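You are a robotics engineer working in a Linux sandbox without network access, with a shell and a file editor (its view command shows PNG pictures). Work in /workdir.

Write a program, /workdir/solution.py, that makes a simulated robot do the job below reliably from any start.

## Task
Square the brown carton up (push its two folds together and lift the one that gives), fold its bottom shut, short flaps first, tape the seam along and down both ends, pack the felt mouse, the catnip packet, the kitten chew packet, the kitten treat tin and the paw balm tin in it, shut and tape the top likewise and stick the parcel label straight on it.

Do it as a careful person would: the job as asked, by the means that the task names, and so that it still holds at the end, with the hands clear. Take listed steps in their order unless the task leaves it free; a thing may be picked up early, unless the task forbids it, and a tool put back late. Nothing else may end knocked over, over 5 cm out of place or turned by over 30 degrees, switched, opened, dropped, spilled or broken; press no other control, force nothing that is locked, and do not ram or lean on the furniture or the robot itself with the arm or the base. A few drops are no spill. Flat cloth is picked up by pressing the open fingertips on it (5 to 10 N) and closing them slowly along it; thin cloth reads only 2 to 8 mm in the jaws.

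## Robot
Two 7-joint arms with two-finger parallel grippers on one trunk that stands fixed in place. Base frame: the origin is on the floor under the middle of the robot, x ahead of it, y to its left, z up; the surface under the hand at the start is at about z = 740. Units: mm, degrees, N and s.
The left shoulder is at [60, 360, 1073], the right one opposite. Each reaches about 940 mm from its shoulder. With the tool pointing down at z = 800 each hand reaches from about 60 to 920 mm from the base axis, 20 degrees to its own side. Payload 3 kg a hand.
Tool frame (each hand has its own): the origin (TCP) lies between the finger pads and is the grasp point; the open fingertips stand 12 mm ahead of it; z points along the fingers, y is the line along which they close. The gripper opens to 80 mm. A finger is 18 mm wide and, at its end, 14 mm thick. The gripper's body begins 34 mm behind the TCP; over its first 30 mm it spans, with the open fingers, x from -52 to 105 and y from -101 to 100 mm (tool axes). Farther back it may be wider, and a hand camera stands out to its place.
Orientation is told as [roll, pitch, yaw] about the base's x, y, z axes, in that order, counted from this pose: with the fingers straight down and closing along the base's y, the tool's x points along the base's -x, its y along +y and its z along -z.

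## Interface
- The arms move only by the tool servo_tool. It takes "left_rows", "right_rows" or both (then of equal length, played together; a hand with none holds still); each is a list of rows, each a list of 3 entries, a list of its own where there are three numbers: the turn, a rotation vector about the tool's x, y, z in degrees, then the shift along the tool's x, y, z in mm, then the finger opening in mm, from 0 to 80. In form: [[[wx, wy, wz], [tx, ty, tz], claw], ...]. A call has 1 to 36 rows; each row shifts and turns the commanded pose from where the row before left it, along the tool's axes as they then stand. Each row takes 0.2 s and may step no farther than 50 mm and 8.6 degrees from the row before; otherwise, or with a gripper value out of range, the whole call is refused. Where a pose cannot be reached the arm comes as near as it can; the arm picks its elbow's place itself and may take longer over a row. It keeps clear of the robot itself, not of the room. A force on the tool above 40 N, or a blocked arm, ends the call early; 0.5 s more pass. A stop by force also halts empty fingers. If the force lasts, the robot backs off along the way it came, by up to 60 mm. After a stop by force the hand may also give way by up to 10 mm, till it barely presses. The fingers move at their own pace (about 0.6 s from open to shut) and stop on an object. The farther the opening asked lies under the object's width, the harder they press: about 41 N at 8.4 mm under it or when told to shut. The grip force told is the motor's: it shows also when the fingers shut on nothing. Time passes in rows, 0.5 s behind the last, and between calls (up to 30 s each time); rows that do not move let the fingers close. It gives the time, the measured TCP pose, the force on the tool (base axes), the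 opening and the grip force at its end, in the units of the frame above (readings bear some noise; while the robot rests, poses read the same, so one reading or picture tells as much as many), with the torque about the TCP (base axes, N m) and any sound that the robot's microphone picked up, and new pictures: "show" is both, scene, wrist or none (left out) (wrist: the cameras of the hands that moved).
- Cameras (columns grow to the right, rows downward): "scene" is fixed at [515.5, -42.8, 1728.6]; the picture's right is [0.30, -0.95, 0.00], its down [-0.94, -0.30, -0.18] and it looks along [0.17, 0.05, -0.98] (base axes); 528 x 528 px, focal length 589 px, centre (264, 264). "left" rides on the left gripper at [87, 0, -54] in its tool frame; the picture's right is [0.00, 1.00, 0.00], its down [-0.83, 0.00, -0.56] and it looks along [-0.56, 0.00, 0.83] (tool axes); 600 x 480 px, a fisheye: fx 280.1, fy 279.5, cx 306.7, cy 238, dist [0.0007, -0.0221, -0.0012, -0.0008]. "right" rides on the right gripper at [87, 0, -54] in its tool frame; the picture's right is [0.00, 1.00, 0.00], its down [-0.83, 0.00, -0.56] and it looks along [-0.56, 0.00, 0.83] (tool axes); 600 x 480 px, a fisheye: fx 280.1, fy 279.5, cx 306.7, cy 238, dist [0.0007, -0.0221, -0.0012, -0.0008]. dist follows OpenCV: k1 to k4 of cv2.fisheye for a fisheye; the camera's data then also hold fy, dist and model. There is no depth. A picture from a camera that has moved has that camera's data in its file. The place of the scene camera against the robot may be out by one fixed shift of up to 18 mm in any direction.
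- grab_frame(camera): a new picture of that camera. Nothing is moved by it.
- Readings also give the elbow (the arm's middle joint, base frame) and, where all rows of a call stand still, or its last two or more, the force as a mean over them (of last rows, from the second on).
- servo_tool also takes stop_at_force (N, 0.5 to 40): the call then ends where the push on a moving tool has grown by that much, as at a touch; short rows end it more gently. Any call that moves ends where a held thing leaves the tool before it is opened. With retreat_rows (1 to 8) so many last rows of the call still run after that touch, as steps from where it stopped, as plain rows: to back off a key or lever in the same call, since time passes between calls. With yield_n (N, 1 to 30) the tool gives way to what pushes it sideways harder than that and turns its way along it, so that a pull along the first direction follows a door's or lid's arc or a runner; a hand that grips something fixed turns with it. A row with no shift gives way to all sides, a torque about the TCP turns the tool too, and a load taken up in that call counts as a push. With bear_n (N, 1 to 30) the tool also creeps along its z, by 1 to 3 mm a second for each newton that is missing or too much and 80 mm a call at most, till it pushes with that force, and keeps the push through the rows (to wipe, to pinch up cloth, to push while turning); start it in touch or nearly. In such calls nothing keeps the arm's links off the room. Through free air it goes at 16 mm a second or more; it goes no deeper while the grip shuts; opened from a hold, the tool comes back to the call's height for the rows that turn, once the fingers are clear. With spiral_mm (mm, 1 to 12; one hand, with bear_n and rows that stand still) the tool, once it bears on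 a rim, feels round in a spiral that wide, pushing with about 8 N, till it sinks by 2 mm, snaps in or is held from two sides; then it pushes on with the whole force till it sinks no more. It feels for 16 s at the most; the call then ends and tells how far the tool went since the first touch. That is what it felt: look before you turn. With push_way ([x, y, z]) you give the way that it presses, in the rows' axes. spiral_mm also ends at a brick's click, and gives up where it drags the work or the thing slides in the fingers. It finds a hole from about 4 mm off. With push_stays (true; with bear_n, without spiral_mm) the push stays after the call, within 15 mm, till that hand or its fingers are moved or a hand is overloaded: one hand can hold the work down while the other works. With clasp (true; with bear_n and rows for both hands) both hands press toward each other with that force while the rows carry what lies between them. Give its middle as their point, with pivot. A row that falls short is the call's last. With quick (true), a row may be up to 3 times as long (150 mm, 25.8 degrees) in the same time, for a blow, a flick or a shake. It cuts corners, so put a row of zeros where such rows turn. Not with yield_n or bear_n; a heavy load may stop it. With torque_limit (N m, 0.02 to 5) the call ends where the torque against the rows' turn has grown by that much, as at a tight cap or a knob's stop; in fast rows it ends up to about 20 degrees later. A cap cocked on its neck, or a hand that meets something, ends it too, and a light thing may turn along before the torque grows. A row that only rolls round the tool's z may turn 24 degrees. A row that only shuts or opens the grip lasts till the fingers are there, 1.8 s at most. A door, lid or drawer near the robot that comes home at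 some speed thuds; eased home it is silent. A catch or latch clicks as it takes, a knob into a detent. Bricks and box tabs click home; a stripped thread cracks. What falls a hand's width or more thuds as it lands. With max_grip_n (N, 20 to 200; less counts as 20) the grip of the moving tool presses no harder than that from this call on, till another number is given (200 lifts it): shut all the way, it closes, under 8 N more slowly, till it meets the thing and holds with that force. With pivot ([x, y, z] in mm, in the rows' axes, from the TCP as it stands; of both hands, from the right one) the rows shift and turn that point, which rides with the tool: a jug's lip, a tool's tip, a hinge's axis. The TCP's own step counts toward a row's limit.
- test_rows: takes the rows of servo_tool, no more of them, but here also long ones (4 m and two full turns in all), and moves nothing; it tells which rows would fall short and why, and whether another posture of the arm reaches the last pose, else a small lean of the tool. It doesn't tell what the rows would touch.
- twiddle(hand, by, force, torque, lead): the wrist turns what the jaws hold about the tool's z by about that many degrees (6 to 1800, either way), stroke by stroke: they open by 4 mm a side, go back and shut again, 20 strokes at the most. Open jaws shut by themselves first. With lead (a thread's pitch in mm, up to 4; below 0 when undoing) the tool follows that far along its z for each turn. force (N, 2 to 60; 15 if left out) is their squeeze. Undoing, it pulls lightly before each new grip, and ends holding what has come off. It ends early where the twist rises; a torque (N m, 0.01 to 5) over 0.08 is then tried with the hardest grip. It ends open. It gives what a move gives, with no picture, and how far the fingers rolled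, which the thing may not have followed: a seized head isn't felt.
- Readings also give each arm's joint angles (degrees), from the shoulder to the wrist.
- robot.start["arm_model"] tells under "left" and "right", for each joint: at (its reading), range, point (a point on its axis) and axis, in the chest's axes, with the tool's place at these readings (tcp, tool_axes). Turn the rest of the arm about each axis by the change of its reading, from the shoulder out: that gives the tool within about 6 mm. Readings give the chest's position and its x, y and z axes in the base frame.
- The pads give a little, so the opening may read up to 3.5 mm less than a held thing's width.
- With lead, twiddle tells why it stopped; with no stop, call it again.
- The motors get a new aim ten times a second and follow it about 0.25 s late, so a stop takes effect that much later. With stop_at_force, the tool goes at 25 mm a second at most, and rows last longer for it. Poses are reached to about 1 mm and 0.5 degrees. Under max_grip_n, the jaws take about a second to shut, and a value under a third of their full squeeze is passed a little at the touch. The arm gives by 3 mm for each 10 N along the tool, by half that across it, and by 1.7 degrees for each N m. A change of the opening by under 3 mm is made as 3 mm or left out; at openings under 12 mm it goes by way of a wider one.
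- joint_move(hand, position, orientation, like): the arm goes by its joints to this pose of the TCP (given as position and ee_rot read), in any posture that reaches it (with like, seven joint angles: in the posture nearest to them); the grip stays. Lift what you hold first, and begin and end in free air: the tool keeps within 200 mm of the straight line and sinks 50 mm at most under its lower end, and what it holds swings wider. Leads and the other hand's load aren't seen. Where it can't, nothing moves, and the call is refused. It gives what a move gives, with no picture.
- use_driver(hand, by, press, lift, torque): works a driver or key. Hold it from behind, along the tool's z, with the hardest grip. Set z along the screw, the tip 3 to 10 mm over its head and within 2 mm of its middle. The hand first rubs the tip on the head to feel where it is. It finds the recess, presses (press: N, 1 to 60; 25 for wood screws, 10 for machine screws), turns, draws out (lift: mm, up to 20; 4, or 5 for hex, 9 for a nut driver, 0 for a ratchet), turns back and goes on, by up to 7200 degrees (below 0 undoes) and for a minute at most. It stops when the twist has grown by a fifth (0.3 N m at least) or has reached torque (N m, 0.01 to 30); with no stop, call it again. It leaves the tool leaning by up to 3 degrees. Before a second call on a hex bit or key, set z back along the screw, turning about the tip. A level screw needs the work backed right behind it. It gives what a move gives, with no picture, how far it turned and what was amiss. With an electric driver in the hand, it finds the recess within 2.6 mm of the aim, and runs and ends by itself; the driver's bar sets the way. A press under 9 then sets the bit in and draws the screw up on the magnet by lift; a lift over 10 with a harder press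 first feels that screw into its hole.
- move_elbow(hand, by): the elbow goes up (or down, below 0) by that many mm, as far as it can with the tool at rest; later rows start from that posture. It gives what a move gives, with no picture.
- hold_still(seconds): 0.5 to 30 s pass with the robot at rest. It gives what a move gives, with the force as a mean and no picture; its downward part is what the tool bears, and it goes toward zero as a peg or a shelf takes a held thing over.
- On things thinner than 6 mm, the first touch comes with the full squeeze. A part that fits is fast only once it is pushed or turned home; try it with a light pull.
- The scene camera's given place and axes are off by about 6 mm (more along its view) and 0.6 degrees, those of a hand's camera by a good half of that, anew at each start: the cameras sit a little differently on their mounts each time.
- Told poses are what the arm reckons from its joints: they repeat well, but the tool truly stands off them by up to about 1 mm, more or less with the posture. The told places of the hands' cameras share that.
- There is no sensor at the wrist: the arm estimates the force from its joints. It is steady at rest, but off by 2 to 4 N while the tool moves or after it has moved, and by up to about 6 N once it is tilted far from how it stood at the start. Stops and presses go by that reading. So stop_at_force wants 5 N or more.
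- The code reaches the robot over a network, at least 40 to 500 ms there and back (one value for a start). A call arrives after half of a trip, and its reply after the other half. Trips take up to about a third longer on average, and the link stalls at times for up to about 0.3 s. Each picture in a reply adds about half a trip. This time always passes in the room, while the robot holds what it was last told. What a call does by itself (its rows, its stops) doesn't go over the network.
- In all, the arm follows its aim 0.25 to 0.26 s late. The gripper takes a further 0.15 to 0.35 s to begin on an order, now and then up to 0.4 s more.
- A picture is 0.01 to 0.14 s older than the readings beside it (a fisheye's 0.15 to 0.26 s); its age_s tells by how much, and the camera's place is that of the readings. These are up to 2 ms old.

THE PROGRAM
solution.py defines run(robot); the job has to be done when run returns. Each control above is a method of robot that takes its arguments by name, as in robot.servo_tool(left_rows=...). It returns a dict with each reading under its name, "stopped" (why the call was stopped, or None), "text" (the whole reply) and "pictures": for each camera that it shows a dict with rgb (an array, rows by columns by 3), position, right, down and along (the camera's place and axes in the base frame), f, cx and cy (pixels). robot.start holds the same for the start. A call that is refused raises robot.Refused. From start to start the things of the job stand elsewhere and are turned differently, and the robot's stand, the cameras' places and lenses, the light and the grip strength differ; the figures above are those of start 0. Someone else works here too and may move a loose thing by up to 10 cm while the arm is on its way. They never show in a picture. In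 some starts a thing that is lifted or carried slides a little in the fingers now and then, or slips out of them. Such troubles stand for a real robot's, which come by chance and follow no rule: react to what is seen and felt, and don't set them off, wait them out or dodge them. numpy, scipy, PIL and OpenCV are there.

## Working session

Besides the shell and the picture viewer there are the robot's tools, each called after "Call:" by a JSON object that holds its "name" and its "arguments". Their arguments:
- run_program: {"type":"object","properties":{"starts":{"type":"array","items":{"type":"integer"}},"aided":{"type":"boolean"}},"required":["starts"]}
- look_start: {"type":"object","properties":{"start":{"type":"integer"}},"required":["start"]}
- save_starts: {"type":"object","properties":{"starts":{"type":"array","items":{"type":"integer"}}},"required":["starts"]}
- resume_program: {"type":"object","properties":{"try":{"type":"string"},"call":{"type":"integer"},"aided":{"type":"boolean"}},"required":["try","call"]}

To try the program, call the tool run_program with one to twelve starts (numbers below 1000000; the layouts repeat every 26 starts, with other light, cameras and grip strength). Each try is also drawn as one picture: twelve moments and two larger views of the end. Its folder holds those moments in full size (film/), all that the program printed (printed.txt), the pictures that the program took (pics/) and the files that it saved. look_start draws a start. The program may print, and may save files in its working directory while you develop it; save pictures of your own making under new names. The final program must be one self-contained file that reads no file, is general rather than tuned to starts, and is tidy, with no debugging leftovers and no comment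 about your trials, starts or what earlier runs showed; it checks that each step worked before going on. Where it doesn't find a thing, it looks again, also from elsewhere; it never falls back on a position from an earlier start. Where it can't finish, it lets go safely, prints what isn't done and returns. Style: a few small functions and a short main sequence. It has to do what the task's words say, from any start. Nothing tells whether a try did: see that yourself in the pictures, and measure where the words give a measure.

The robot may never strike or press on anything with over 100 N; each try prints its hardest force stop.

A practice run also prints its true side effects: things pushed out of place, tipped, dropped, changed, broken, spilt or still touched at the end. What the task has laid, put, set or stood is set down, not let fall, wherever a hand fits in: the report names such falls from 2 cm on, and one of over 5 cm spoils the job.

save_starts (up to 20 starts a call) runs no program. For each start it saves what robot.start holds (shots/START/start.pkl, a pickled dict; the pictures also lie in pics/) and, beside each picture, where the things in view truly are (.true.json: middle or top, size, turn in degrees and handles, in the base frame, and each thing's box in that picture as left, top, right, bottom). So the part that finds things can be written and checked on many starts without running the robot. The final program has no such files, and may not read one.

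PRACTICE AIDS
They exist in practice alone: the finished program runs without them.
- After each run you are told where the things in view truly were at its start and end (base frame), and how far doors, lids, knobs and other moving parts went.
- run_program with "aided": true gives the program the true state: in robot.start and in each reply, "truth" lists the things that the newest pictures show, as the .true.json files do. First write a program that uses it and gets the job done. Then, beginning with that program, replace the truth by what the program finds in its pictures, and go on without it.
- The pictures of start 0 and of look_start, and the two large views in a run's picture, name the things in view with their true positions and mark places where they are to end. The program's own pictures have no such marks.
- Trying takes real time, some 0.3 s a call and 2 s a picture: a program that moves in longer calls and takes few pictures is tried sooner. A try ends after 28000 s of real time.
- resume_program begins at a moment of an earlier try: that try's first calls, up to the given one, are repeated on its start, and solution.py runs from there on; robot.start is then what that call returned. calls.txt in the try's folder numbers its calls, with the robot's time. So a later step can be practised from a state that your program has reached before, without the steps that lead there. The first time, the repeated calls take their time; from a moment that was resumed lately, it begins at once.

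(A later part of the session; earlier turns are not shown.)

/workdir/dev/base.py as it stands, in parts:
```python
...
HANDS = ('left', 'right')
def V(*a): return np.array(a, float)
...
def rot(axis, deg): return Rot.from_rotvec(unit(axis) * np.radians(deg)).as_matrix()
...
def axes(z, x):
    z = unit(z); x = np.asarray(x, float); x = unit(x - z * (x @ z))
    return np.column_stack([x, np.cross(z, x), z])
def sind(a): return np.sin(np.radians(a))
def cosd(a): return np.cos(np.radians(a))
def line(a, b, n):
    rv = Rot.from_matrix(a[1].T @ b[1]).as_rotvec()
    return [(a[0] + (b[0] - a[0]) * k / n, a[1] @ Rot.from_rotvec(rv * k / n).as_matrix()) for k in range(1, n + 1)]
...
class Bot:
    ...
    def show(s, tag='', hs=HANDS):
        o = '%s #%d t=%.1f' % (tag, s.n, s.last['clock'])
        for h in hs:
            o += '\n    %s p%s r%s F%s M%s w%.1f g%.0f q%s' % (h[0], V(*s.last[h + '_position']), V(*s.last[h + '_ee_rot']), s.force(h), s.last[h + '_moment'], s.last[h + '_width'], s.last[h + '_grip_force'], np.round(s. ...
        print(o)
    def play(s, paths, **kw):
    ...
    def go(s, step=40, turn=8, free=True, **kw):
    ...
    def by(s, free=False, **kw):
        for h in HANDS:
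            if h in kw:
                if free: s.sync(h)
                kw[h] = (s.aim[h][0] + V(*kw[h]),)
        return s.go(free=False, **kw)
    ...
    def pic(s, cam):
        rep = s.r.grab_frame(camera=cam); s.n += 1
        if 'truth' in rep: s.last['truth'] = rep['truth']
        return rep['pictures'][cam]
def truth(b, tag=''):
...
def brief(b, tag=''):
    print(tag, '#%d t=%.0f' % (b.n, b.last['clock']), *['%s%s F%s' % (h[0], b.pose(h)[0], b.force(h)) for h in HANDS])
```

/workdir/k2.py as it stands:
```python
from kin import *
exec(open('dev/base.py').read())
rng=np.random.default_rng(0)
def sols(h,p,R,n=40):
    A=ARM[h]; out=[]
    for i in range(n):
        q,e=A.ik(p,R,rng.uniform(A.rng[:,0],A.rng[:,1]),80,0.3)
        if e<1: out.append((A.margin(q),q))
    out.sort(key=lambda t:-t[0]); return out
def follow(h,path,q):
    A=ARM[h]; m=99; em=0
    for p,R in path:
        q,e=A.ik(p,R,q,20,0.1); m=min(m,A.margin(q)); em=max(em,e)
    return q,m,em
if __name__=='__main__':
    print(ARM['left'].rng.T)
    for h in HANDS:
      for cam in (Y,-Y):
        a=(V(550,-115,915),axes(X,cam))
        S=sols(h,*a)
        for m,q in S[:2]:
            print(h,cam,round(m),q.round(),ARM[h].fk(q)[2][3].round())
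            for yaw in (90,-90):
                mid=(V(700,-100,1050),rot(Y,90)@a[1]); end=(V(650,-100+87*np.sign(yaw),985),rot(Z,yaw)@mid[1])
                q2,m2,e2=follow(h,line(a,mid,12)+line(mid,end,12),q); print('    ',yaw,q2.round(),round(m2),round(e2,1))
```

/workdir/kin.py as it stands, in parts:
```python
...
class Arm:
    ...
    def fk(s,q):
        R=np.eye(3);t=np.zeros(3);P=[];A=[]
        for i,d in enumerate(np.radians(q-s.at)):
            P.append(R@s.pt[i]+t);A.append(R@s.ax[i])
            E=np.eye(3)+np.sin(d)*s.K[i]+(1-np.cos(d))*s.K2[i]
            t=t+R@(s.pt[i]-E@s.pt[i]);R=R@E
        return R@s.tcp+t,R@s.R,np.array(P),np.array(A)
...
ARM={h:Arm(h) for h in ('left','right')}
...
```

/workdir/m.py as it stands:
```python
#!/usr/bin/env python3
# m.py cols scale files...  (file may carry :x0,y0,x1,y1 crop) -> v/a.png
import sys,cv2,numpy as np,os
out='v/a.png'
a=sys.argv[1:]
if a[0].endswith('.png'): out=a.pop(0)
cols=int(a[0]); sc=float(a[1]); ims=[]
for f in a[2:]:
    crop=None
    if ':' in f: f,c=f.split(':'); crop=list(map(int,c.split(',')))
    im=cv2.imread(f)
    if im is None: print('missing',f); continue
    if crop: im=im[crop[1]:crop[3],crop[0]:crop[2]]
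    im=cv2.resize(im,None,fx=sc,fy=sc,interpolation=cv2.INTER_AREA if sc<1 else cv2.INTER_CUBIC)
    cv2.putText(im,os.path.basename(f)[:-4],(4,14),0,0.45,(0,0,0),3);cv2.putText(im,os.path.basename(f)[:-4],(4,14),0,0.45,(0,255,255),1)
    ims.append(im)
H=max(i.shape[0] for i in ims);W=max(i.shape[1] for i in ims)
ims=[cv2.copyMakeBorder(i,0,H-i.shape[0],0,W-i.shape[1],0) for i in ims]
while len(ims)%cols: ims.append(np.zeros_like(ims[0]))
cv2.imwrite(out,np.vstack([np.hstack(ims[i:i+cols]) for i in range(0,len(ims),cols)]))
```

```bash
cd /workdir
cat > k3.py <<'EOF'
from k2 import *
for h in HANDS:
  for cam in (Y,-Y):
    a=(V(545,-115,914),axes(X,cam))
    S=sols(h,*a,n=30); seen=[]
    for m,q in S:
        if any(np.abs(q-s).max()<40 for s in seen) or m<15: continue
        seen.append(q)
        print(h,cam,round(m),q.round(),ARM[h].fk(q)[2][3].round())
        for yaw in (90,-90):
            mid=(V(640,-50,1030),rot(Y,90)@a[1]); end=(V(595,-30+87*np.sign(yaw),985),rot(Z,yaw)@mid[1])
            q2,m2,e2=follow(h,line(a,mid,12)+line(mid,end,12),q); print('    ',yaw,q2.round(),round(m2),round(e2,1))
EOF
python3 k3.py
```

```text
left [0. 1. 0.] 51 [  78.   38.  -23.  113. -111.   64.   68.] [ 143.  116. 1273.]
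     90 [ 37.  17.  -8. 110.   3.  54.  28.] 54 0.0
     -90 [  25.   37.   22.   81.  -14.   65. -131.] 54 0.0
left [0. 1. 0.] 31 [-66. -68. 113. 112. -84.  29.  72.] [   8.   49. 1160.]
     90 [-85. -58.  95. 105.  60.  78.  -6.] 26 0.0
     -90 [ -94.  -59.  109.   78.   56.   80. -164.] 26 0.0
left [-0. -1. -0.] 54 [  94.   45.  -41.  112. -103.   54. -109.] [  95.   89. 1251.]
     90 [ -34.   45.   76.  107.  -48.   69. -121.] 0 10.0
     -90 [  -4.   86.  101.   76.  -89.  102. -209.] 0 409.7
left [-0. -1. -0.] 45 [  57.   36.    0.  114. -119.   74. -116.] [ 195.  148. 1282.]
     90 [ -34.   45.   76.  107.  -48.   69. -121.] 0 6.4
     -90 [  -4.   86.  101.   76.  -89.  102. -209.] 0 409.7
right [0. 1. 0.] 34 [ -65.  -59.  110.  140. -125.   39.  -68.] [  10.  -69. 1212.]
     90 [-117.  -67.   85.   43.  -91.  -33. -168.] 0 781.8
     -90 [-164.  -99.  126.    6. -146.  -33.   34.] 0 788.1
right [0. 1. 0.] 30 [  86.   26.  -44.  144. -132.   66.  -89.] [ 130. -172. 1330.]
     90 [ -15.   88.  103.   88.  -89.  103. -209.] 0 405.6
     -90 [ -45.   47.   82.  112.  -51.   69. -123.] 0 49.3
right [0. 1. 0.] 25 [  42.   18.   -3.  146. -139.   77. -100.] [ 193. -244. 1348.]
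     90 [ -15.   88.  103.   88.  -89.  103. -209.] 0 405.6
     -90 [ -45.   47.   82.  112.  -51.   69. -123.] 0 34.6
right [-0. -1. -0.] 26 [  49.   18.   -9.  146. -138.   76.   82.] [ 186. -235. 1347.]
     90 [  21.   29.   20.   93.  -11.   60. -136.] 26 0.0
     -90 [ 31.  12.  -7. 116.   2.  52.  23.] 26 0.0
right [-0. -1. -0.] 21 [ -79.  -36.  122.  143. -129.   57.   98.] [  86. -128. 1301.]
     90 [ -92.  -51.  111.   90.   49.   73. -168.] 27 0.0
     -90 [-85. -55.  94. 112.  58.  75. -11.] 27 0.0
```

```bash
cd /workdir; cat > dev/e1.py <<'EOF'
def run(robot):
    b = Bot(robot); b.claw = {'left': 50, 'right': 50}
    R = axes(X, Y); P = V(553, -116, 914.5)
    b.go(left=((500, 50, 960), rot(Y, 45) @ R, 60)); b.show('', ['left'])
    b.go(left=(P - X * 60, R), show='wrist'); b.show('', ['left'])
    b.go(left=(P, R), step=15)
    b.go(left=(P, R, 0), free=False, max_grip_n=40, show='scene'); b.show('pinch', ['left']); truth(b)
    b.go(right=((660, -400, 1050),), step=30)
    goal = V(595, -30, 0)
    def pose(th, yaw, xy, up):
        return np.r_[xy, T + 241 * sind(th) + 174.5 * cosd(th) + up], rot(Z, yaw) @ rot(Y, th) @ R
    path = [pose(90 * k / 15, 0, P[:2] + (V(650, -40) - P[:2]) * k / 15, min(k * 10, 25)) for k in range(1, 16)]
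    b.play({'left': path}, show='scene'); b.show('up', ['left']); truth(b)
    end = pose(90, 90, goal[:2] + V(0, 87), 25)
    b.go(left=end, free=False, turn=7, show='scene'); b.show('yawed', ['left']); truth(b)
    b.by(left=-Z * 25, step=5, show='scene'); b.show('down', ['left']); truth(b)
    b.go(left=(None, None, 40), free=False, show='scene'); truth(b)
    b.by(left=Z * 120, show='scene'); T_ = truth(b)
    for k, e in T_.items():
        if 'carton' in k: print(k, e.get('centre'), e.get('now'))
    b.pic('left')
EOF
cat dev/base.py dev/sq.py dev/e1.py > solution.py
```

```text
(no output)
```

Call:
{"name": "resume_program", "arguments": {"try": "015_start104", "call": 17, "aided": true}}

```text
start 104: the program ran to its end; ended at 76 s after 11 calls; force stops 1, the hardest at 47 N; side effects: none; picture: runs/016_start104/film.png
truly, at the start (base frame, mm): brown carton middle [666.0, -18.0, 742.0], turned -90.0 degrees; felt mouse middle [661.0, 173.0, 762.0], turned 0.0 degrees; brown carton inside top [627.0, -18.0, 828.0], turned -90.0 degrees; catnip packet middle [836.0, 313.0, 766.0], turned -88.0 degrees; kitten chew packet middle [752.0, 315.0, 767.0], turned -93.0 degrees; kitten treat tin middle [836.0, 193.0, 771.0], turned -90.0 degrees; paw balm tin middle [756.0, 215.0, 764.0], turned -90.0 degrees; parcel label middle [583.0, 297.0, 825.0], turned -90.0 degrees; label feeder middle [609.0, 297.0, 787.0], turned -90.0 degrees; goods board middle [700.0, 255.0, 745.0], turned -90.0 degrees; brown carton back bottom flap middle [576.0, -188.0, 752.0], turned to 0.0 degrees (shut 90.0, open 0.0); brown carton front bottom flap middle [577.0, -18.0, 742.0], turned to 0.0 degrees (shut 90.0, open 0.0); brown carton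 left bottom flap middle [581.0, 7.0, 749.0], turned to 0.0 degrees (shut 90.0, open 0.0); brown carton back wall middle [665.0, -188.0, 752.0], turned to 178.0 degrees (shut 90.0, open 0.0); brown carton left wall middle [666.0, 7.0, 749.0], turned to 2.0 degrees (shut 90.0, open 0.0); tea towel middle [450.0, 702.0, 882.0], its own corners [[283.0, 815.0, 880.0], [285.0, 811.0, 882.0], [292.0, 812.0, 883.0], [296.0, 812.0, 886.0]], 27% lying open
truly, at the end (base frame, mm): brown carton middle [567.0, -114.0, 871.0], turned 0.0 degrees; felt mouse middle [661.0, 173.0, 762.0], turned 0.0 degrees; brown carton inside top [567.0, -27.0, 911.0], turned 0.0 degrees; catnip packet middle [836.0, 313.0, 766.0], turned -88.0 degrees; kitten chew packet middle [752.0, 315.0, 767.0], turned -93.0 degrees; kitten treat tin middle [836.0, 193.0, 771.0], turned -90.0 degrees; paw balm tin middle [756.0, 215.0, 764.0], turned -90.0 degrees; parcel label middle [583.0, 297.0, 825.0], turned -90.0 degrees; brown carton back bottom flap middle [593.0, 58.0, 960.0], turned to -0.1 degrees (shut 90.0, open 0.0); brown carton right bottom flap middle [692.0, -29.0, 956.0], turned to 0.0 degrees (shut 90.0, open 0.0); brown carton left bottom flap middle [468.0, -28.0, 956.0], turned to -0.0 degrees (shut 90.0, open 0.0); brown carton front bottom flap middle [567.0, -114.0, 960.0], turned to 0.1 degrees (shut 90.0, open 0.0); brown carton back wall middle [593.0, 58.0, 871.0], turned to 99.1 degrees (shut 90.0, open 0.0); brown carton right wall middle [692.0, -28.0, 871.0], turned to 80.9 degrees (shut 90.0, open 0.0); brown carton left wall middle [468.0, -28.0, 871.0], turned to 80.9 degrees (shut 90.0, open 0.0); blue tape gun middle [740.0, -451.0, 779.0], turned 16.0 degrees
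truly, parts that move: brown carton back bottom flap turns from 90 (shut) to 0 (open) degrees: 0 at the start, -2.9 to 0.1 on the way, -0.1 at the end; brown carton front bottom flap turns from 90 (shut) to 0 (open) degrees: 0 at the start, 0 to 0.1 on the way, 0.1 at the end; brown carton left bottom flap turns from 90 (shut) to 0 (open) degrees: 0 at the start, 0 to 0 on the way, -0 at the end; brown carton back wall turns from 90 (shut) to 0 (open) degrees: 178 at the start, 45 to 178 on the way, 99.1 at the end; brown carton left wall turns from 90 (shut) to 0 (open) degrees: 2 at the start, 2 to 135 on the way, 80.9 at the end; brown carton left top flap turns from 90 (shut) to 0 (open) degrees: 0 at the start, 0 to 0 on the way, 0 at the end; brown carton back top flap turns from 90 (shut) to 0 (open) degrees: 0 at the start, 0 to 0 on the way, -0 at the end; brown carton front top flap turns from 90 (shut) to 0 (open) degrees: 0 at the start, 0 to 0 on the way, -0 at the end
   #1 NOTE stops so far: 1, the hardest at 47 N
 #1 t=51.7
    l p[501.   50.7 959.9] r[ 44.9  -0.4 -90.1] F[-0.1 -1.5 -2. ] M[0.06, -0.22, 0.14] w60.1 g0 q[123.  34. -84. 149. -11.  -6. -28.]
   #2 NOTE stops so far: 1, the hardest at 47 N
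 #2 t=54.2
    l p[ 492.7 -116.1  914.1] r[ 89.9   0.1 -90.1] F[-0.8 -0.3  0.7] M[0.04, 0.13, 0.11] w60.1 g0 q[132.  98. -79. 125. -22.   7.  35.]
   #3 NOTE stops so far: 1, the hardest at 47 N
   #4 NOTE stops so far: 1, the hardest at 47 N
pinch #4 t=58.7
    l p[ 553.1 -115.9  915. ] r[ 89.8   0.1 -90.1] F[ 0.6 -0.9  0.9] M[0.05, 0.12, 0.31] w3.4 g21 q[121.  99. -82. 117. -31.   4.  42.]
 TRUE BBF:0 BTF:0 BW:93 C[664, -106, 742] y-88 t0 FBF:0 LBF:0 RBF:-0 RTF:-0 RW:87
   #5 NOTE stops so far: 1, the hardest at 47 N
   #6 NOTE stops so far: 1, the hardest at 47 N
up #6 t=65.3
    l p[ 649.8  -39.8 1005.6] r[  0.2   0.2 -90.1] F[-0.6 -2.4 -2.4] M[0.27, -0.08, 0.23] w3.4 g21 q[ 52.  35. -24.  81.  14.  67. -64.]
 TRUE BBF:-3 BTF:0 BW:95 C[480, -24, 884] y-90 t87 FBF:0 LBF:0 LW:85 RBF:-0 RW:85
   #7 NOTE stops so far: 1, the hardest at 47 N
yawed #7 t=69.1
    l p[ 595.    57.7 1006.2] r[ 0.4  0.2 -0.2] F[-1.5 -2.1 -4.4] M[0.29, -0.05, 0.13] w3.4 g21 q[ 70.  20. -44. 108.  16.  59.  19.]
 TRUE BBF:-3 BTF:0 BW:98 C[569, -110, 884] y0 t86 FBF:0 LBF:0 LW:82 RBF:-0 RW:82
   #8 NOTE stops so far: 1, the hardest at 47 N
down #8 t=71.2
    l p[594.5  56.8 985.5] r[ 0.  -0.6 -0.1] F[-2.4 -1.4  8.3] M[0.2, -0.03, 0.3] w3.4 g21 q[ 69.  22. -43. 110.  18.  55.  18.]
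 TRUE BBF:-0 BTF:-0 BW:99 C[568, -115, 873] y0 t90 FBF:0 LBF:0 LW:81 RBF:-0 RW:81
   #9 NOTE stops so far: 1, the hardest at 47 N
 TRUE BBF:-0 BTF:-0 BW:99 C[567, -114, 871] y0 t90 FBF:0 LBF:-0 LW:81 RBF:0 RW:81
   #10 NOTE stops so far: 1, the hardest at 47 N
 TRUE BBF:-0 BW:99 C[567, -114, 871] y0 t90 FBF:0 G[740, -451, 779] y16 t0 LBF:-0 LW:81 RBF:0 RW:81
brown carton [567.0, -114.0, 871.0] None
brown carton inside None None
brown carton back bottom flap [593.0, 58.0, 960.0] -0.1
brown carton right bottom flap [692.0, -29.0, 956.0] 0.0
brown carton left bottom flap [468.0, -28.0, 956.0] -0.0
brown carton front bottom flap [567.0, -114.0, 960.0] 0.1
brown carton back wall [593.0, 58.0, 871.0] 99.1
brown carton right wall [692.0, -28.0, 871.0] 80.9
brown carton left wall [468.0, -28.0, 871.0] 80.9
```

```bash
cd /workdir
sed -i "s/        t = rep.get('text', '').split('chest axes')\[-1\].split('\\\\n', 1)/        t = rep.get('text', '').split('chest axes')[-1].split('\\\\n', 1); t = t[:1] + ['\\\\n'.join(l for l in ''.join(t[1:]).split('\\\\n') if not l.startswith('stops so far'))]/" dev/base.py; grep -n "chest axes" dev/base.py; tail -3 runs/016*/calls.txt; f=$(ls runs/016*/pics/*left.png | tail -1); g=$(ls runs/016*/pics/*scene.png | tail -1); ./m.py 2 1.3 $f $g
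```

```text
28:        t = rep.get('text', '').split('chest axes')[-1].split('\n', 1); t = t[:1] + ['\n'.join(l for l in ''.join(t[1:]).split('\n') if not l.startswith('stops so far'))]
26 73.3 s servo_tool
27 75.1 s servo_tool
28 75.8 s grab_frame
```

View /workdir/v/a.png

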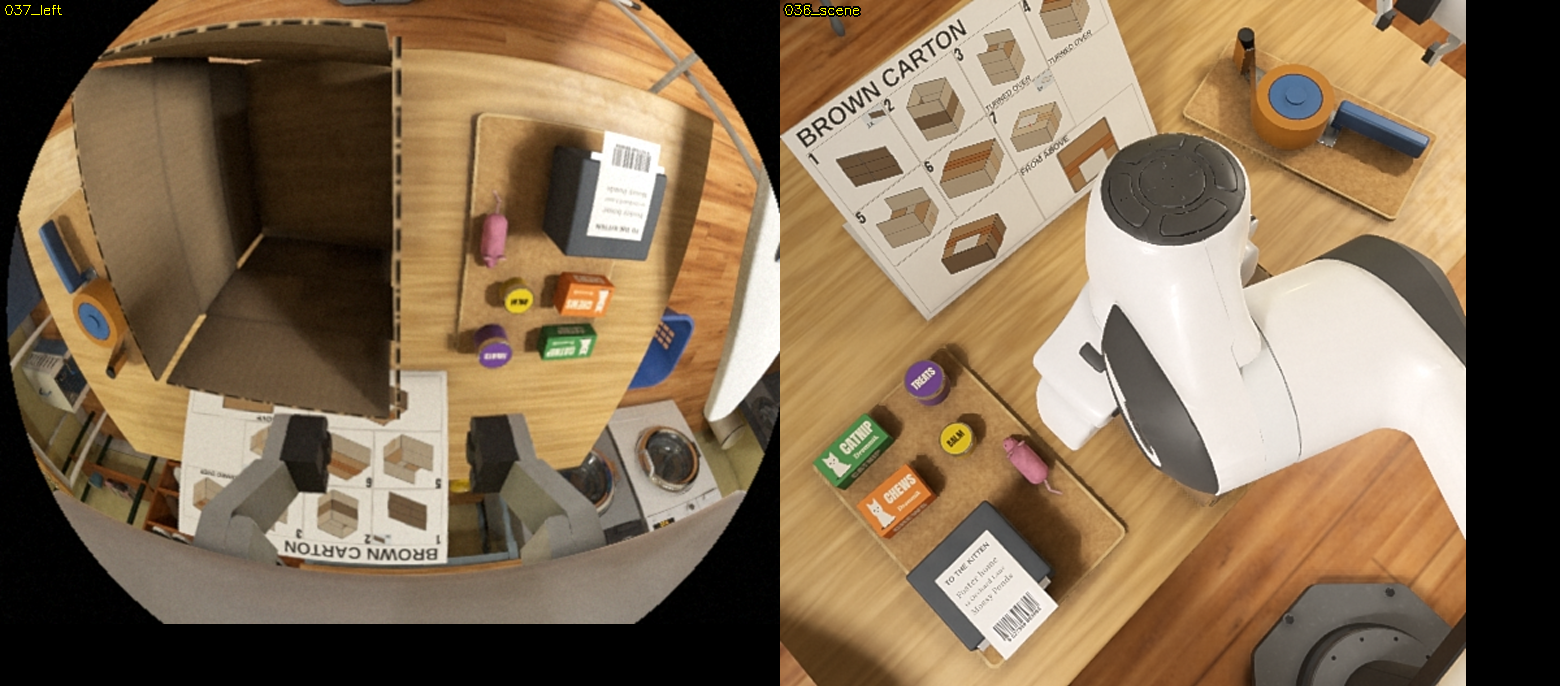

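```bash
cd /workdir; cat > dev/e1.py <<'EOF'
def carton(b, cam='left'):
    b.pic(cam); T_ = truth(b)
    print('    ', {''.join(w[0] for w in k.split()[2:]).upper(): [int(v) for v in e['centre']] for k, e in T_.items() if 'wall' in k})
def run(robot):
    b = Bot(robot); b.claw = {'left': 0, 'right': 50}
    def roll(mid, n, th1, press=3.0):
        H = np.r_[mid, 912.5] + n * 1.8; s = np.cross(Z, n); s = s * np.sign(s[1])
        def pose(th, d):
            u = Z * cosd(th) + n * sind(th); w = n * cosd(th) - Z * sind(th)
            tilt = np.interp(th, [0, 40], [15, 0])
            R = axes(-Z * cosd(tilt) + n * sind(tilt), s)
            return H + u * 88 - w * 3.6 + Z * d - R[:, 2] * 12 - s * 22, R
        b.go(left=pose(0, 40) + (0,))
        b.go(left=pose(0, 3), step=15)
        b.go(left=pose(0, -8), step=2, stop_at_force=8); brief(b, 'touch')
        d = b.pose('left')[0][2] - pose(0, 0)[0][2] - 1; print('d', d)
        a = 0
        for t in th1:
            b.play({'left': [pose(a + (t - a) * k / 5, d) for k in range(1, 6)]}); brief(b, 'th%d' % t); carton(b); a = t
        b.play({'left': [pose(a - 4 * k, d + 3 * k) for k in range(1, 9)]})
        b.by(left=Z * 60); carton(b)
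    n = V(cosd(-9), sind(-9), 0)
    roll(V(468, -28), n, [10, 20, 35, 58])
EOF
cat dev/base.py dev/sq.py dev/e1.py > solution.py
```

```text
(no output)
```

Call:
{"name": "resume_program", "arguments": {"try": "016_start104", "call": 28, "aided": true}}

```text
start 104: the program ran to its end; ended at 98 s after 14 calls; force stops 0; side effects: none; picture: runs/017_start104/film.png
truly, at the start (base frame, mm): brown carton middle [666.0, -18.0, 742.0], turned -90.0 degrees; felt mouse middle [661.0, 173.0, 762.0], turned 0.0 degrees; brown carton inside top [627.0, -18.0, 828.0], turned -90.0 degrees; catnip packet middle [836.0, 313.0, 766.0], turned -88.0 degrees; kitten chew packet middle [752.0, 315.0, 767.0], turned -93.0 degrees; kitten treat tin middle [836.0, 193.0, 771.0], turned -90.0 degrees; paw balm tin middle [756.0, 215.0, 764.0], turned -90.0 degrees; parcel label middle [583.0, 297.0, 825.0], turned -90.0 degrees; label feeder middle [609.0, 297.0, 787.0], turned -90.0 degrees; goods board middle [700.0, 255.0, 745.0], turned -90.0 degrees; brown carton back bottom flap middle [576.0, -188.0, 752.0], turned to 0.0 degrees (shut 90.0, open 0.0); brown carton front bottom flap middle [577.0, -18.0, 742.0], turned to 0.0 degrees (shut 90.0, open 0.0); brown carton left bottom flap middle [581.0, 7.0, 749.0], turned to 0.0 degrees (shut 90.0, open 0.0); brown carton back wall middle [665.0, -188.0, 752.0], turned to 178.0 degrees (shut 90.0, open 0.0); brown carton left wall middle [666.0, 7.0, 749.0], turned to 2.0 degrees (shut 90.0, open 0.0); tea towel middle [450.0, 702.0, 882.0], its own corners [[283.0, 815.0, 880.0], [285.0, 811.0, 882.0], [292.0, 812.0, 883.0], [296.0, 812.0, 886.0]], 27% lying open
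truly, at the end (base frame, mm): brown carton middle [570.0, -126.0, 871.0], turned -7.0 degrees; felt mouse middle [661.0, 173.0, 762.0], turned 0.0 degrees; brown carton inside top [581.0, -40.0, 911.0], turned -7.0 degrees; catnip packet middle [836.0, 313.0, 766.0], turned -88.0 degrees; kitten chew packet middle [752.0, 315.0, 767.0], turned -93.0 degrees; kitten treat tin middle [836.0, 193.0, 771.0], turned -90.0 degrees; paw balm tin middle [756.0, 215.0, 764.0], turned -90.0 degrees; parcel label middle [583.0, 297.0, 825.0], turned -90.0 degrees; brown carton left bottom flap middle [496.0, -31.0, 951.0], turned to 27.8 degrees (shut 90.0, open 0.0); brown carton front bottom flap middle [570.0, -127.0, 960.0], turned to -1.5 degrees (shut 90.0, open 0.0); brown carton back bottom flap middle [603.0, 44.0, 960.0], turned to -0.1 degrees (shut 90.0, open 0.0); brown carton left wall middle [476.0, -27.0, 871.0], turned to 86.1 degrees (shut 90.0, open 0.0); brown carton right bottom flap middle [698.0, -55.0, 956.0], turned to 0.0 degrees (shut 90.0, open 0.0); brown carton back wall middle [603.0, 44.0, 871.0], turned to 93.9 degrees (shut 90.0, open 0.0); brown carton right wall middle [698.0, -55.0, 871.0], turned to 86.1 degrees (shut 90.0, open 0.0); blue tape gun middle [740.0, -451.0, 779.0], turned 16.0 degrees
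truly, parts that move: brown carton back bottom flap turns from 90 (shut) to 0 (open) degrees: 0 at the start, -2.9 to 0.1 on the way, -0.1 at the end; brown carton front bottom flap turns from 90 (shut) to 0 (open) degrees: 0 at the start, -4.2 to 0.1 on the way, -1.5 at the end; brown carton left bottom flap turns from 90 (shut) to 0 (open) degrees: 0 at the start, 0 to 56.7 on the way, 27.8 at the end; brown carton back wall turns from 90 (shut) to 0 (open) degrees: 178 at the start, 92.8 to 178 on the way, 93.9 at the end; brown carton left wall turns from 90 (shut) to 0 (open) degrees: 2 at the start, 2 to 87.2 on the way, 86.1 at the end; brown carton right wall turns from 90 (shut) to 0 (open) degrees: 87.2 at the start, 78.8 to 87.2 on the way, 86.1 at the end; brown carton left top flap turns from 90 (shut) to 0 (open) degrees: 0 at the start, 0 to 0 on the way, -0 at the end; brown carton right bottom flap turns from 90 (shut) to 0 (open) degrees: -0 at the start, -0 to -0 on the way, 0 at the end
   #3 NOTE stopped in row 6 (left hand): the force on the tool changed by as much as was asked; the commanded pose now lies on the row's line, as far along as the tool got
touch #3 t=83 l[ 460.5  -49.6 1011.4] F[-0.5 -0.5  2.4] r[ 658.5 -399.7 1049.4] F[-0.6  0.1  0.7]
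d -1.6911099154688145
th10 #4 t=85 l[ 474.4  -51.1 1010.4] F[-3.6 -0.4  1.9] r[ 658.4 -399.8 1049.5] F[-1.1  0.1  0.6]
 TRUE BBF:-0 BW:99 C[568, -114, 871] y0 t90 FBF:0 FTF:0 LBF:8 LTF:0 LW:81 RBF:0
     {'LW': [469, -28, 871], 'BW': [594, 58, 871]}
th20 #6 t=88 l[ 489.9  -54.5 1008.7] F[-6.1 -0.2  6.7] r[ 658.4 -399.8 1049.5] F[-0.1 -0.4  2.3]
 TRUE BBF:-0 BW:101 C[572, -114, 871] y0 t90 FBF:-1 FTF:0 LBF:15 LTF:0 LW:79 RBF:0
     {'LW': [476, -29, 871], 'BW': [604, 56, 871]}
th35 #8 t=90 l[ 512.7  -58.4 1000.2] F[-3.3 -0.2  9.9] r[ 658.3 -399.7 1049.5] F[-1.7  0.4  1.8]
 TRUE BBF:-0 BW:101 C[572, -114, 871] y0 t90 FBF:-4 FTF:0 LBF:30 LTF:0 LW:79 RBF:0 RW:79
     {'LW': [476, -29, 871], 'BW': [604, 57, 871], 'RW': [700, -28, 871]}
th58 #10 t=93 l[538.3 -61.6 974.7] F[-2.2 -1.3  6.4] r[ 658.5 -399.7 1049.5] F[0.4 0.7 1.1]
 TRUE BBF:-0 BW:94 C[569, -126, 872] y-7 t90 FBF:-2 FTF:-0 LBF:57 LTF:0 LW:86 RBF:0 RW:86
     {'LW': [474, -26, 871], 'BW': [602, 45, 872], 'RW': [696, -55, 873]}
 TRUE BBF:-0 BW:94 C[570, -126, 871] y-7 t90 FBF:-2 G[740, -451, 779] y16 t0 LBF:28 LW:86 RBF:0 RW:86
     {'LW': [476, -27, 871], 'BW': [603, 44, 871], 'RW': [698, -55, 871]}
```

```bash
cd /workdir && cat dev/base.py && cat dev/sq.py && cat dev/e1.py
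```

```text
import numpy as np, cv2, pickle
from scipy.spatial.transform import Rotation as Rot
np.set_printoptions(precision=1, suppress=True, linewidth=200)
DOWN = np.diag([-1.0, 1.0, -1.0])
HANDS = ('left', 'right')
def V(*a): return np.array(a, float)
X, Y, Z = np.eye(3)
def unit(v): v = np.asarray(v, float); return v / np.linalg.norm(v)
def rot(axis, deg): return Rot.from_rotvec(unit(axis) * np.radians(deg)).as_matrix()
def rpy(r, p, y): return Rot.from_euler('xyz', [r, p, y], degrees=True).as_matrix() @ DOWN
def to_rpy(R): return Rot.from_matrix(R @ DOWN).as_euler('xyz', degrees=True)
def axes(z, x):
    z = unit(z); x = np.asarray(x, float); x = unit(x - z * (x @ z))
    return np.column_stack([x, np.cross(z, x), z])
def sind(a): return np.sin(np.radians(a))
def cosd(a): return np.cos(np.radians(a))
def line(a, b, n):
    rv = Rot.from_matrix(a[1].T @ b[1]).as_rotvec()
    return [(a[0] + (b[0] - a[0]) * k / n, a[1] @ Rot.from_rotvec(rv * k / n).as_matrix()) for k in range(1, n + 1)]
def steps(a, b, step, turn):
    return max(1, int(np.ceil(np.linalg.norm(b[0] - a[0]) / step - 1e-6)), int(np.ceil(np.degrees(Rot.from_matrix(a[1].T @ b[1]).magnitude()) / turn - 1e-6)))
class Bot:
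    def __init__(s, robot):
        s.r = robot; s.last = dict(robot.start); s.claw = {h: min(80, s.last[h + '_width']) for h in HANDS}
        s.aim = {h: s.pose(h) for h in HANDS}; s.n = 0
    def take(s, rep):
        s.last.update(rep); s.n += 1
        t = rep.get('text', '').split('chest axes')[-1].split('\n', 1); t = t[:1] + ['\n'.join(l for l in ''.join(t[1:]).split('\n') if not l.startswith('stops so far'))]
        if len(t) > 1 and t[1].strip(): print('   #%d NOTE' % s.n, t[1].strip()[:260])
        return rep
    def pose(s, h): return V(*s.last[h + '_position']), rpy(*s.last[h + '_ee_rot'])
    def force(s, h): return V(*s.last[h + '_wrist_force'])
    def sync(s, *hs):
        for h in hs or HANDS: s.aim[h] = s.pose(h)
    def show(s, tag='', hs=HANDS):
        o = '%s #%d t=%.1f' % (tag, s.n, s.last['clock'])
        for h in hs:
            o += '\n    %s p%s r%s F%s M%s w%.1f g%.0f q%s' % (h[0], V(*s.last[h + '_position']), V(*s.last[h + '_ee_rot']), s.force(h), s.last[h + '_moment'], s.last[h + '_width'], s.last[h + '_grip_force'], np.round(s.last[h + '_joint angles']))
        print(o)
    def play(s, paths, **kw):
        n = max(len(v) for v in paths.values())
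        paths = {h: v + [v[-1]] * (n - len(v)) for h, v in paths.items()}
        for i in range(0, n, 36):
            a = {}
            for h, v in paths.items():
                rows = a[h + '_rows'] = []
                p, R = s.aim[h]
                for e in v[i:i + 36]:
                    q, Q = e[:2]
                    if len(e) > 2: s.claw[h] = e[2]
                    rows.append([Rot.from_matrix(R.T @ Q).as_rotvec(degrees=True).tolist(), (R.T @ (q - p)).tolist(), float(s.claw[h])])
                    p, R = q, Q
                s.aim[h] = (p, R)
            k = dict(kw)
            if i + 36 < n: k.pop('show', None)
            rep = s.take(s.r.servo_tool(**a, **k))
            if rep['stopped'] or 'bear_n' in kw or 'short' in rep['text']: s.sync(*paths)
            if rep['stopped'] or 'short' in rep['text']: break
        return rep
    def go(s, step=40, turn=8, free=True, **kw):
        tg = {h: kw.pop(h) for h in HANDS if h in kw}
        if free: s.sync(*tg)
        end = {}
        for h, t in tg.items():
            p, R = s.aim[h]
            end[h] = (p if t[0] is None else V(*t[0]), R if len(t) < 2 or t[1] is None else t[1])
            if len(t) > 2: s.claw[h] = t[2]
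        n = max(steps(s.aim[h], end[h], step, turn) for h in tg)
        return s.play({h: line(s.aim[h], end[h], n) for h in tg}, **kw)
    def by(s, free=False, **kw):
        for h in HANDS:
            if h in kw:
                if free: s.sync(h)
                kw[h] = (s.aim[h][0] + V(*kw[h]),)
        return s.go(free=False, **kw)
    def jump(s, h, p, R, like=None):
        kw = {'like': [float(v) for v in like]} if like is not None else {}
        s.take(s.r.joint_move(hand=h, position=[float(v) for v in p], orientation=to_rpy(R).tolist(), **kw)); s.sync(h)
    def pic(s, cam):
        rep = s.r.grab_frame(camera=cam); s.n += 1
        if 'truth' in rep: s.last['truth'] = rep['truth']
        return rep['pictures'][cam]
def truth(b, tag=''):
    T = {e['name']: e for e in b.last.get('truth', [])}
    o = []
    for k, e in T.items():
        if k == 'brown carton': o.append('C%s y%d t%d' % ([int(v) for v in e['centre']], e['yaw'], e['tilt']))
        elif k.startswith('brown carton') and 'now' in e: o.append('%s:%.0f' % (''.join(w[0] for w in k.split()[2:]).upper(), e['now']))
        elif 'gun' in k and 'board' not in k: o.append('G%s y%d t%d' % ([int(v) for v in e['centre']], e['yaw'], e['tilt']))
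    print(tag, 'TRUE', ' '.join(sorted(o)))
    return T
def brief(b, tag=''):
    print(tag, '#%d t=%.0f' % (b.n, b.last['clock']), *['%s%s F%s' % (h[0], b.pose(h)[0], b.force(h)) for h in HANDS])
T = 740.0
CARD = 3.6
def tool(side, e, tilt=0):  # side +1 left; camera outside
    return axes(-Z * cosd(tilt) - side * e * sind(tilt), side * e)
def at(p, R, up=0):   # finger's inner side face, `up` above its tip, lies at p
    return (p - R @ V(-9, 0, 12 - up), R)
def square(b, A, C, goal, top=122):
    """A, C: xy of folds. goal: xy of the squared tube's centre"""
    e = unit(np.r_[A - C, 0]); mid = np.r_[(A + C) / 2, T]
    RL, RR = tool(1, e), tool(-1, e)
    for z, gap, st in ((150, 10, 40), (14, 10, 40), (1.2, 10, 3)):
        b.go(left=at(mid + e * (195 + gap) + Z * z, RL) + (50,), right=at(mid - e * (195 + gap) + Z * z, RR) + (50,), step=st)
    B0 = mid - e * 25
    B1 = np.r_[goal, T] - Y * 110
    yaw0 = np.degrees(np.arctan2(-e[0], e[1]))
    def state(al, be, f, sq, tl, tr):
        e = rot(Z, yaw0 * (1 - f)) @ Y
        B = B0 + (B1 - B0) * f + Z * CARD
        RL, RR = tool(1, e, tl), tool(-1, e, tr); out = CARD * sind(min(max(be, al), 90))
        a = B + 220 * (e * cosd(al) + Z * sind(al)) + RL[:, 0] * out; c = B + 170 * (-e * cosd(be) + Z * sind(be)) + RR[:, 0] * out
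        return at(a - e * sq, RL, 2.4), at(c + e * sq, RR, 2.4)
    cur = [V(0, 0, 0, -10, 0, 0)]
    def to(k1, n, tag):
        S = [state(*(cur[0] + (V(*k1) - cur[0]) * i / n)) for i in range(1, n + 1)]; cur[0] = V(*k1)
        b.play({'left': [s[0] for s in S], 'right': [s[1] for s in S]}, show='scene'); brief(b, tag); truth(b)
    to((0, 0, 0, 12, 0, 0), 10, 'press')
    to((0, 4, 0, 13, 0, 0), 12, 'lift')
    to((0, 10, 0, 11, 0, 0), 8, 'lift')
    to((0, 20, 0, 7, 0, 0), 8, 'open')
    to((2, 35, 0.4, 4, 0, 0), 8, '37')
    to((2, 50, 1, 2, 5, 0), 10, '52')
    to((25, 60, 1, 1, 15, 5), 10, '85')
    to((58, 62, 1, 1, 18, 15), 12, '120')
    to((top - 78, 78, 1, 1, 32, 28), 10, 'top')
    to((58, 62, 1, 0, 18, 15), 10, '120')
    to((32, 74, 1, 0, 30, 15), 8, 'back')
    to((7, 88, 1, 0, 38, 15), 8, 'back')
    b.by(left=Y * 12, right=-Y * 3 + Z * 2, step=2, show='scene'); brief(b, 'off'); truth(b)
    b.by(left=Y * 20 + Z * 120, step=30, show='scene'); brief(b, 'off'); truth(b)
    b.by(right=-Y * 40 + Z * 5, step=4, show='scene'); brief(b, 'off'); truth(b)
    b.by(right=-Y * 150 + Z * 120, step=40, show='scene'); brief(b, 'off'); truth(b)
def carton(b, cam='left'):
    b.pic(cam); T_ = truth(b)
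    print('    ', {''.join(w[0] for w in k.split()[2:]).upper(): [int(v) for v in e['centre']] for k, e in T_.items() if 'wall' in k})
def run(robot):
    b = Bot(robot); b.claw = {'left': 0, 'right': 50}
    def roll(mid, n, th1, press=3.0):
        H = np.r_[mid, 912.5] + n * 1.8; s = np.cross(Z, n); s = s * np.sign(s[1])
        def pose(th, d):
            u = Z * cosd(th) + n * sind(th); w = n * cosd(th) - Z * sind(th)
            tilt = np.interp(th, [0, 40], [15, 0])
            R = axes(-Z * cosd(tilt) + n * sind(tilt), s)
            return H + u * 88 - w * 3.6 + Z * d - R[:, 2] * 12 - s * 22, R
        b.go(left=pose(0, 40) + (0,))
        b.go(left=pose(0, 3), step=15)
        b.go(left=pose(0, -8), step=2, stop_at_force=8); brief(b, 'touch')
        d = b.pose('left')[0][2] - pose(0, 0)[0][2] - 1; print('d', d)
        a = 0
        for t in th1:
            b.play({'left': [pose(a + (t - a) * k / 5, d) for k in range(1, 6)]}); brief(b, 'th%d' % t); carton(b); a = t
        b.play({'left': [pose(a - 4 * k, d + 3 * k) for k in range(1, 9)]})
        b.by(left=Z * 60); carton(b)
    n = V(cosd(-9), sind(-9), 0)
    roll(V(468, -28), n, [10, 20, 35, 58])
```

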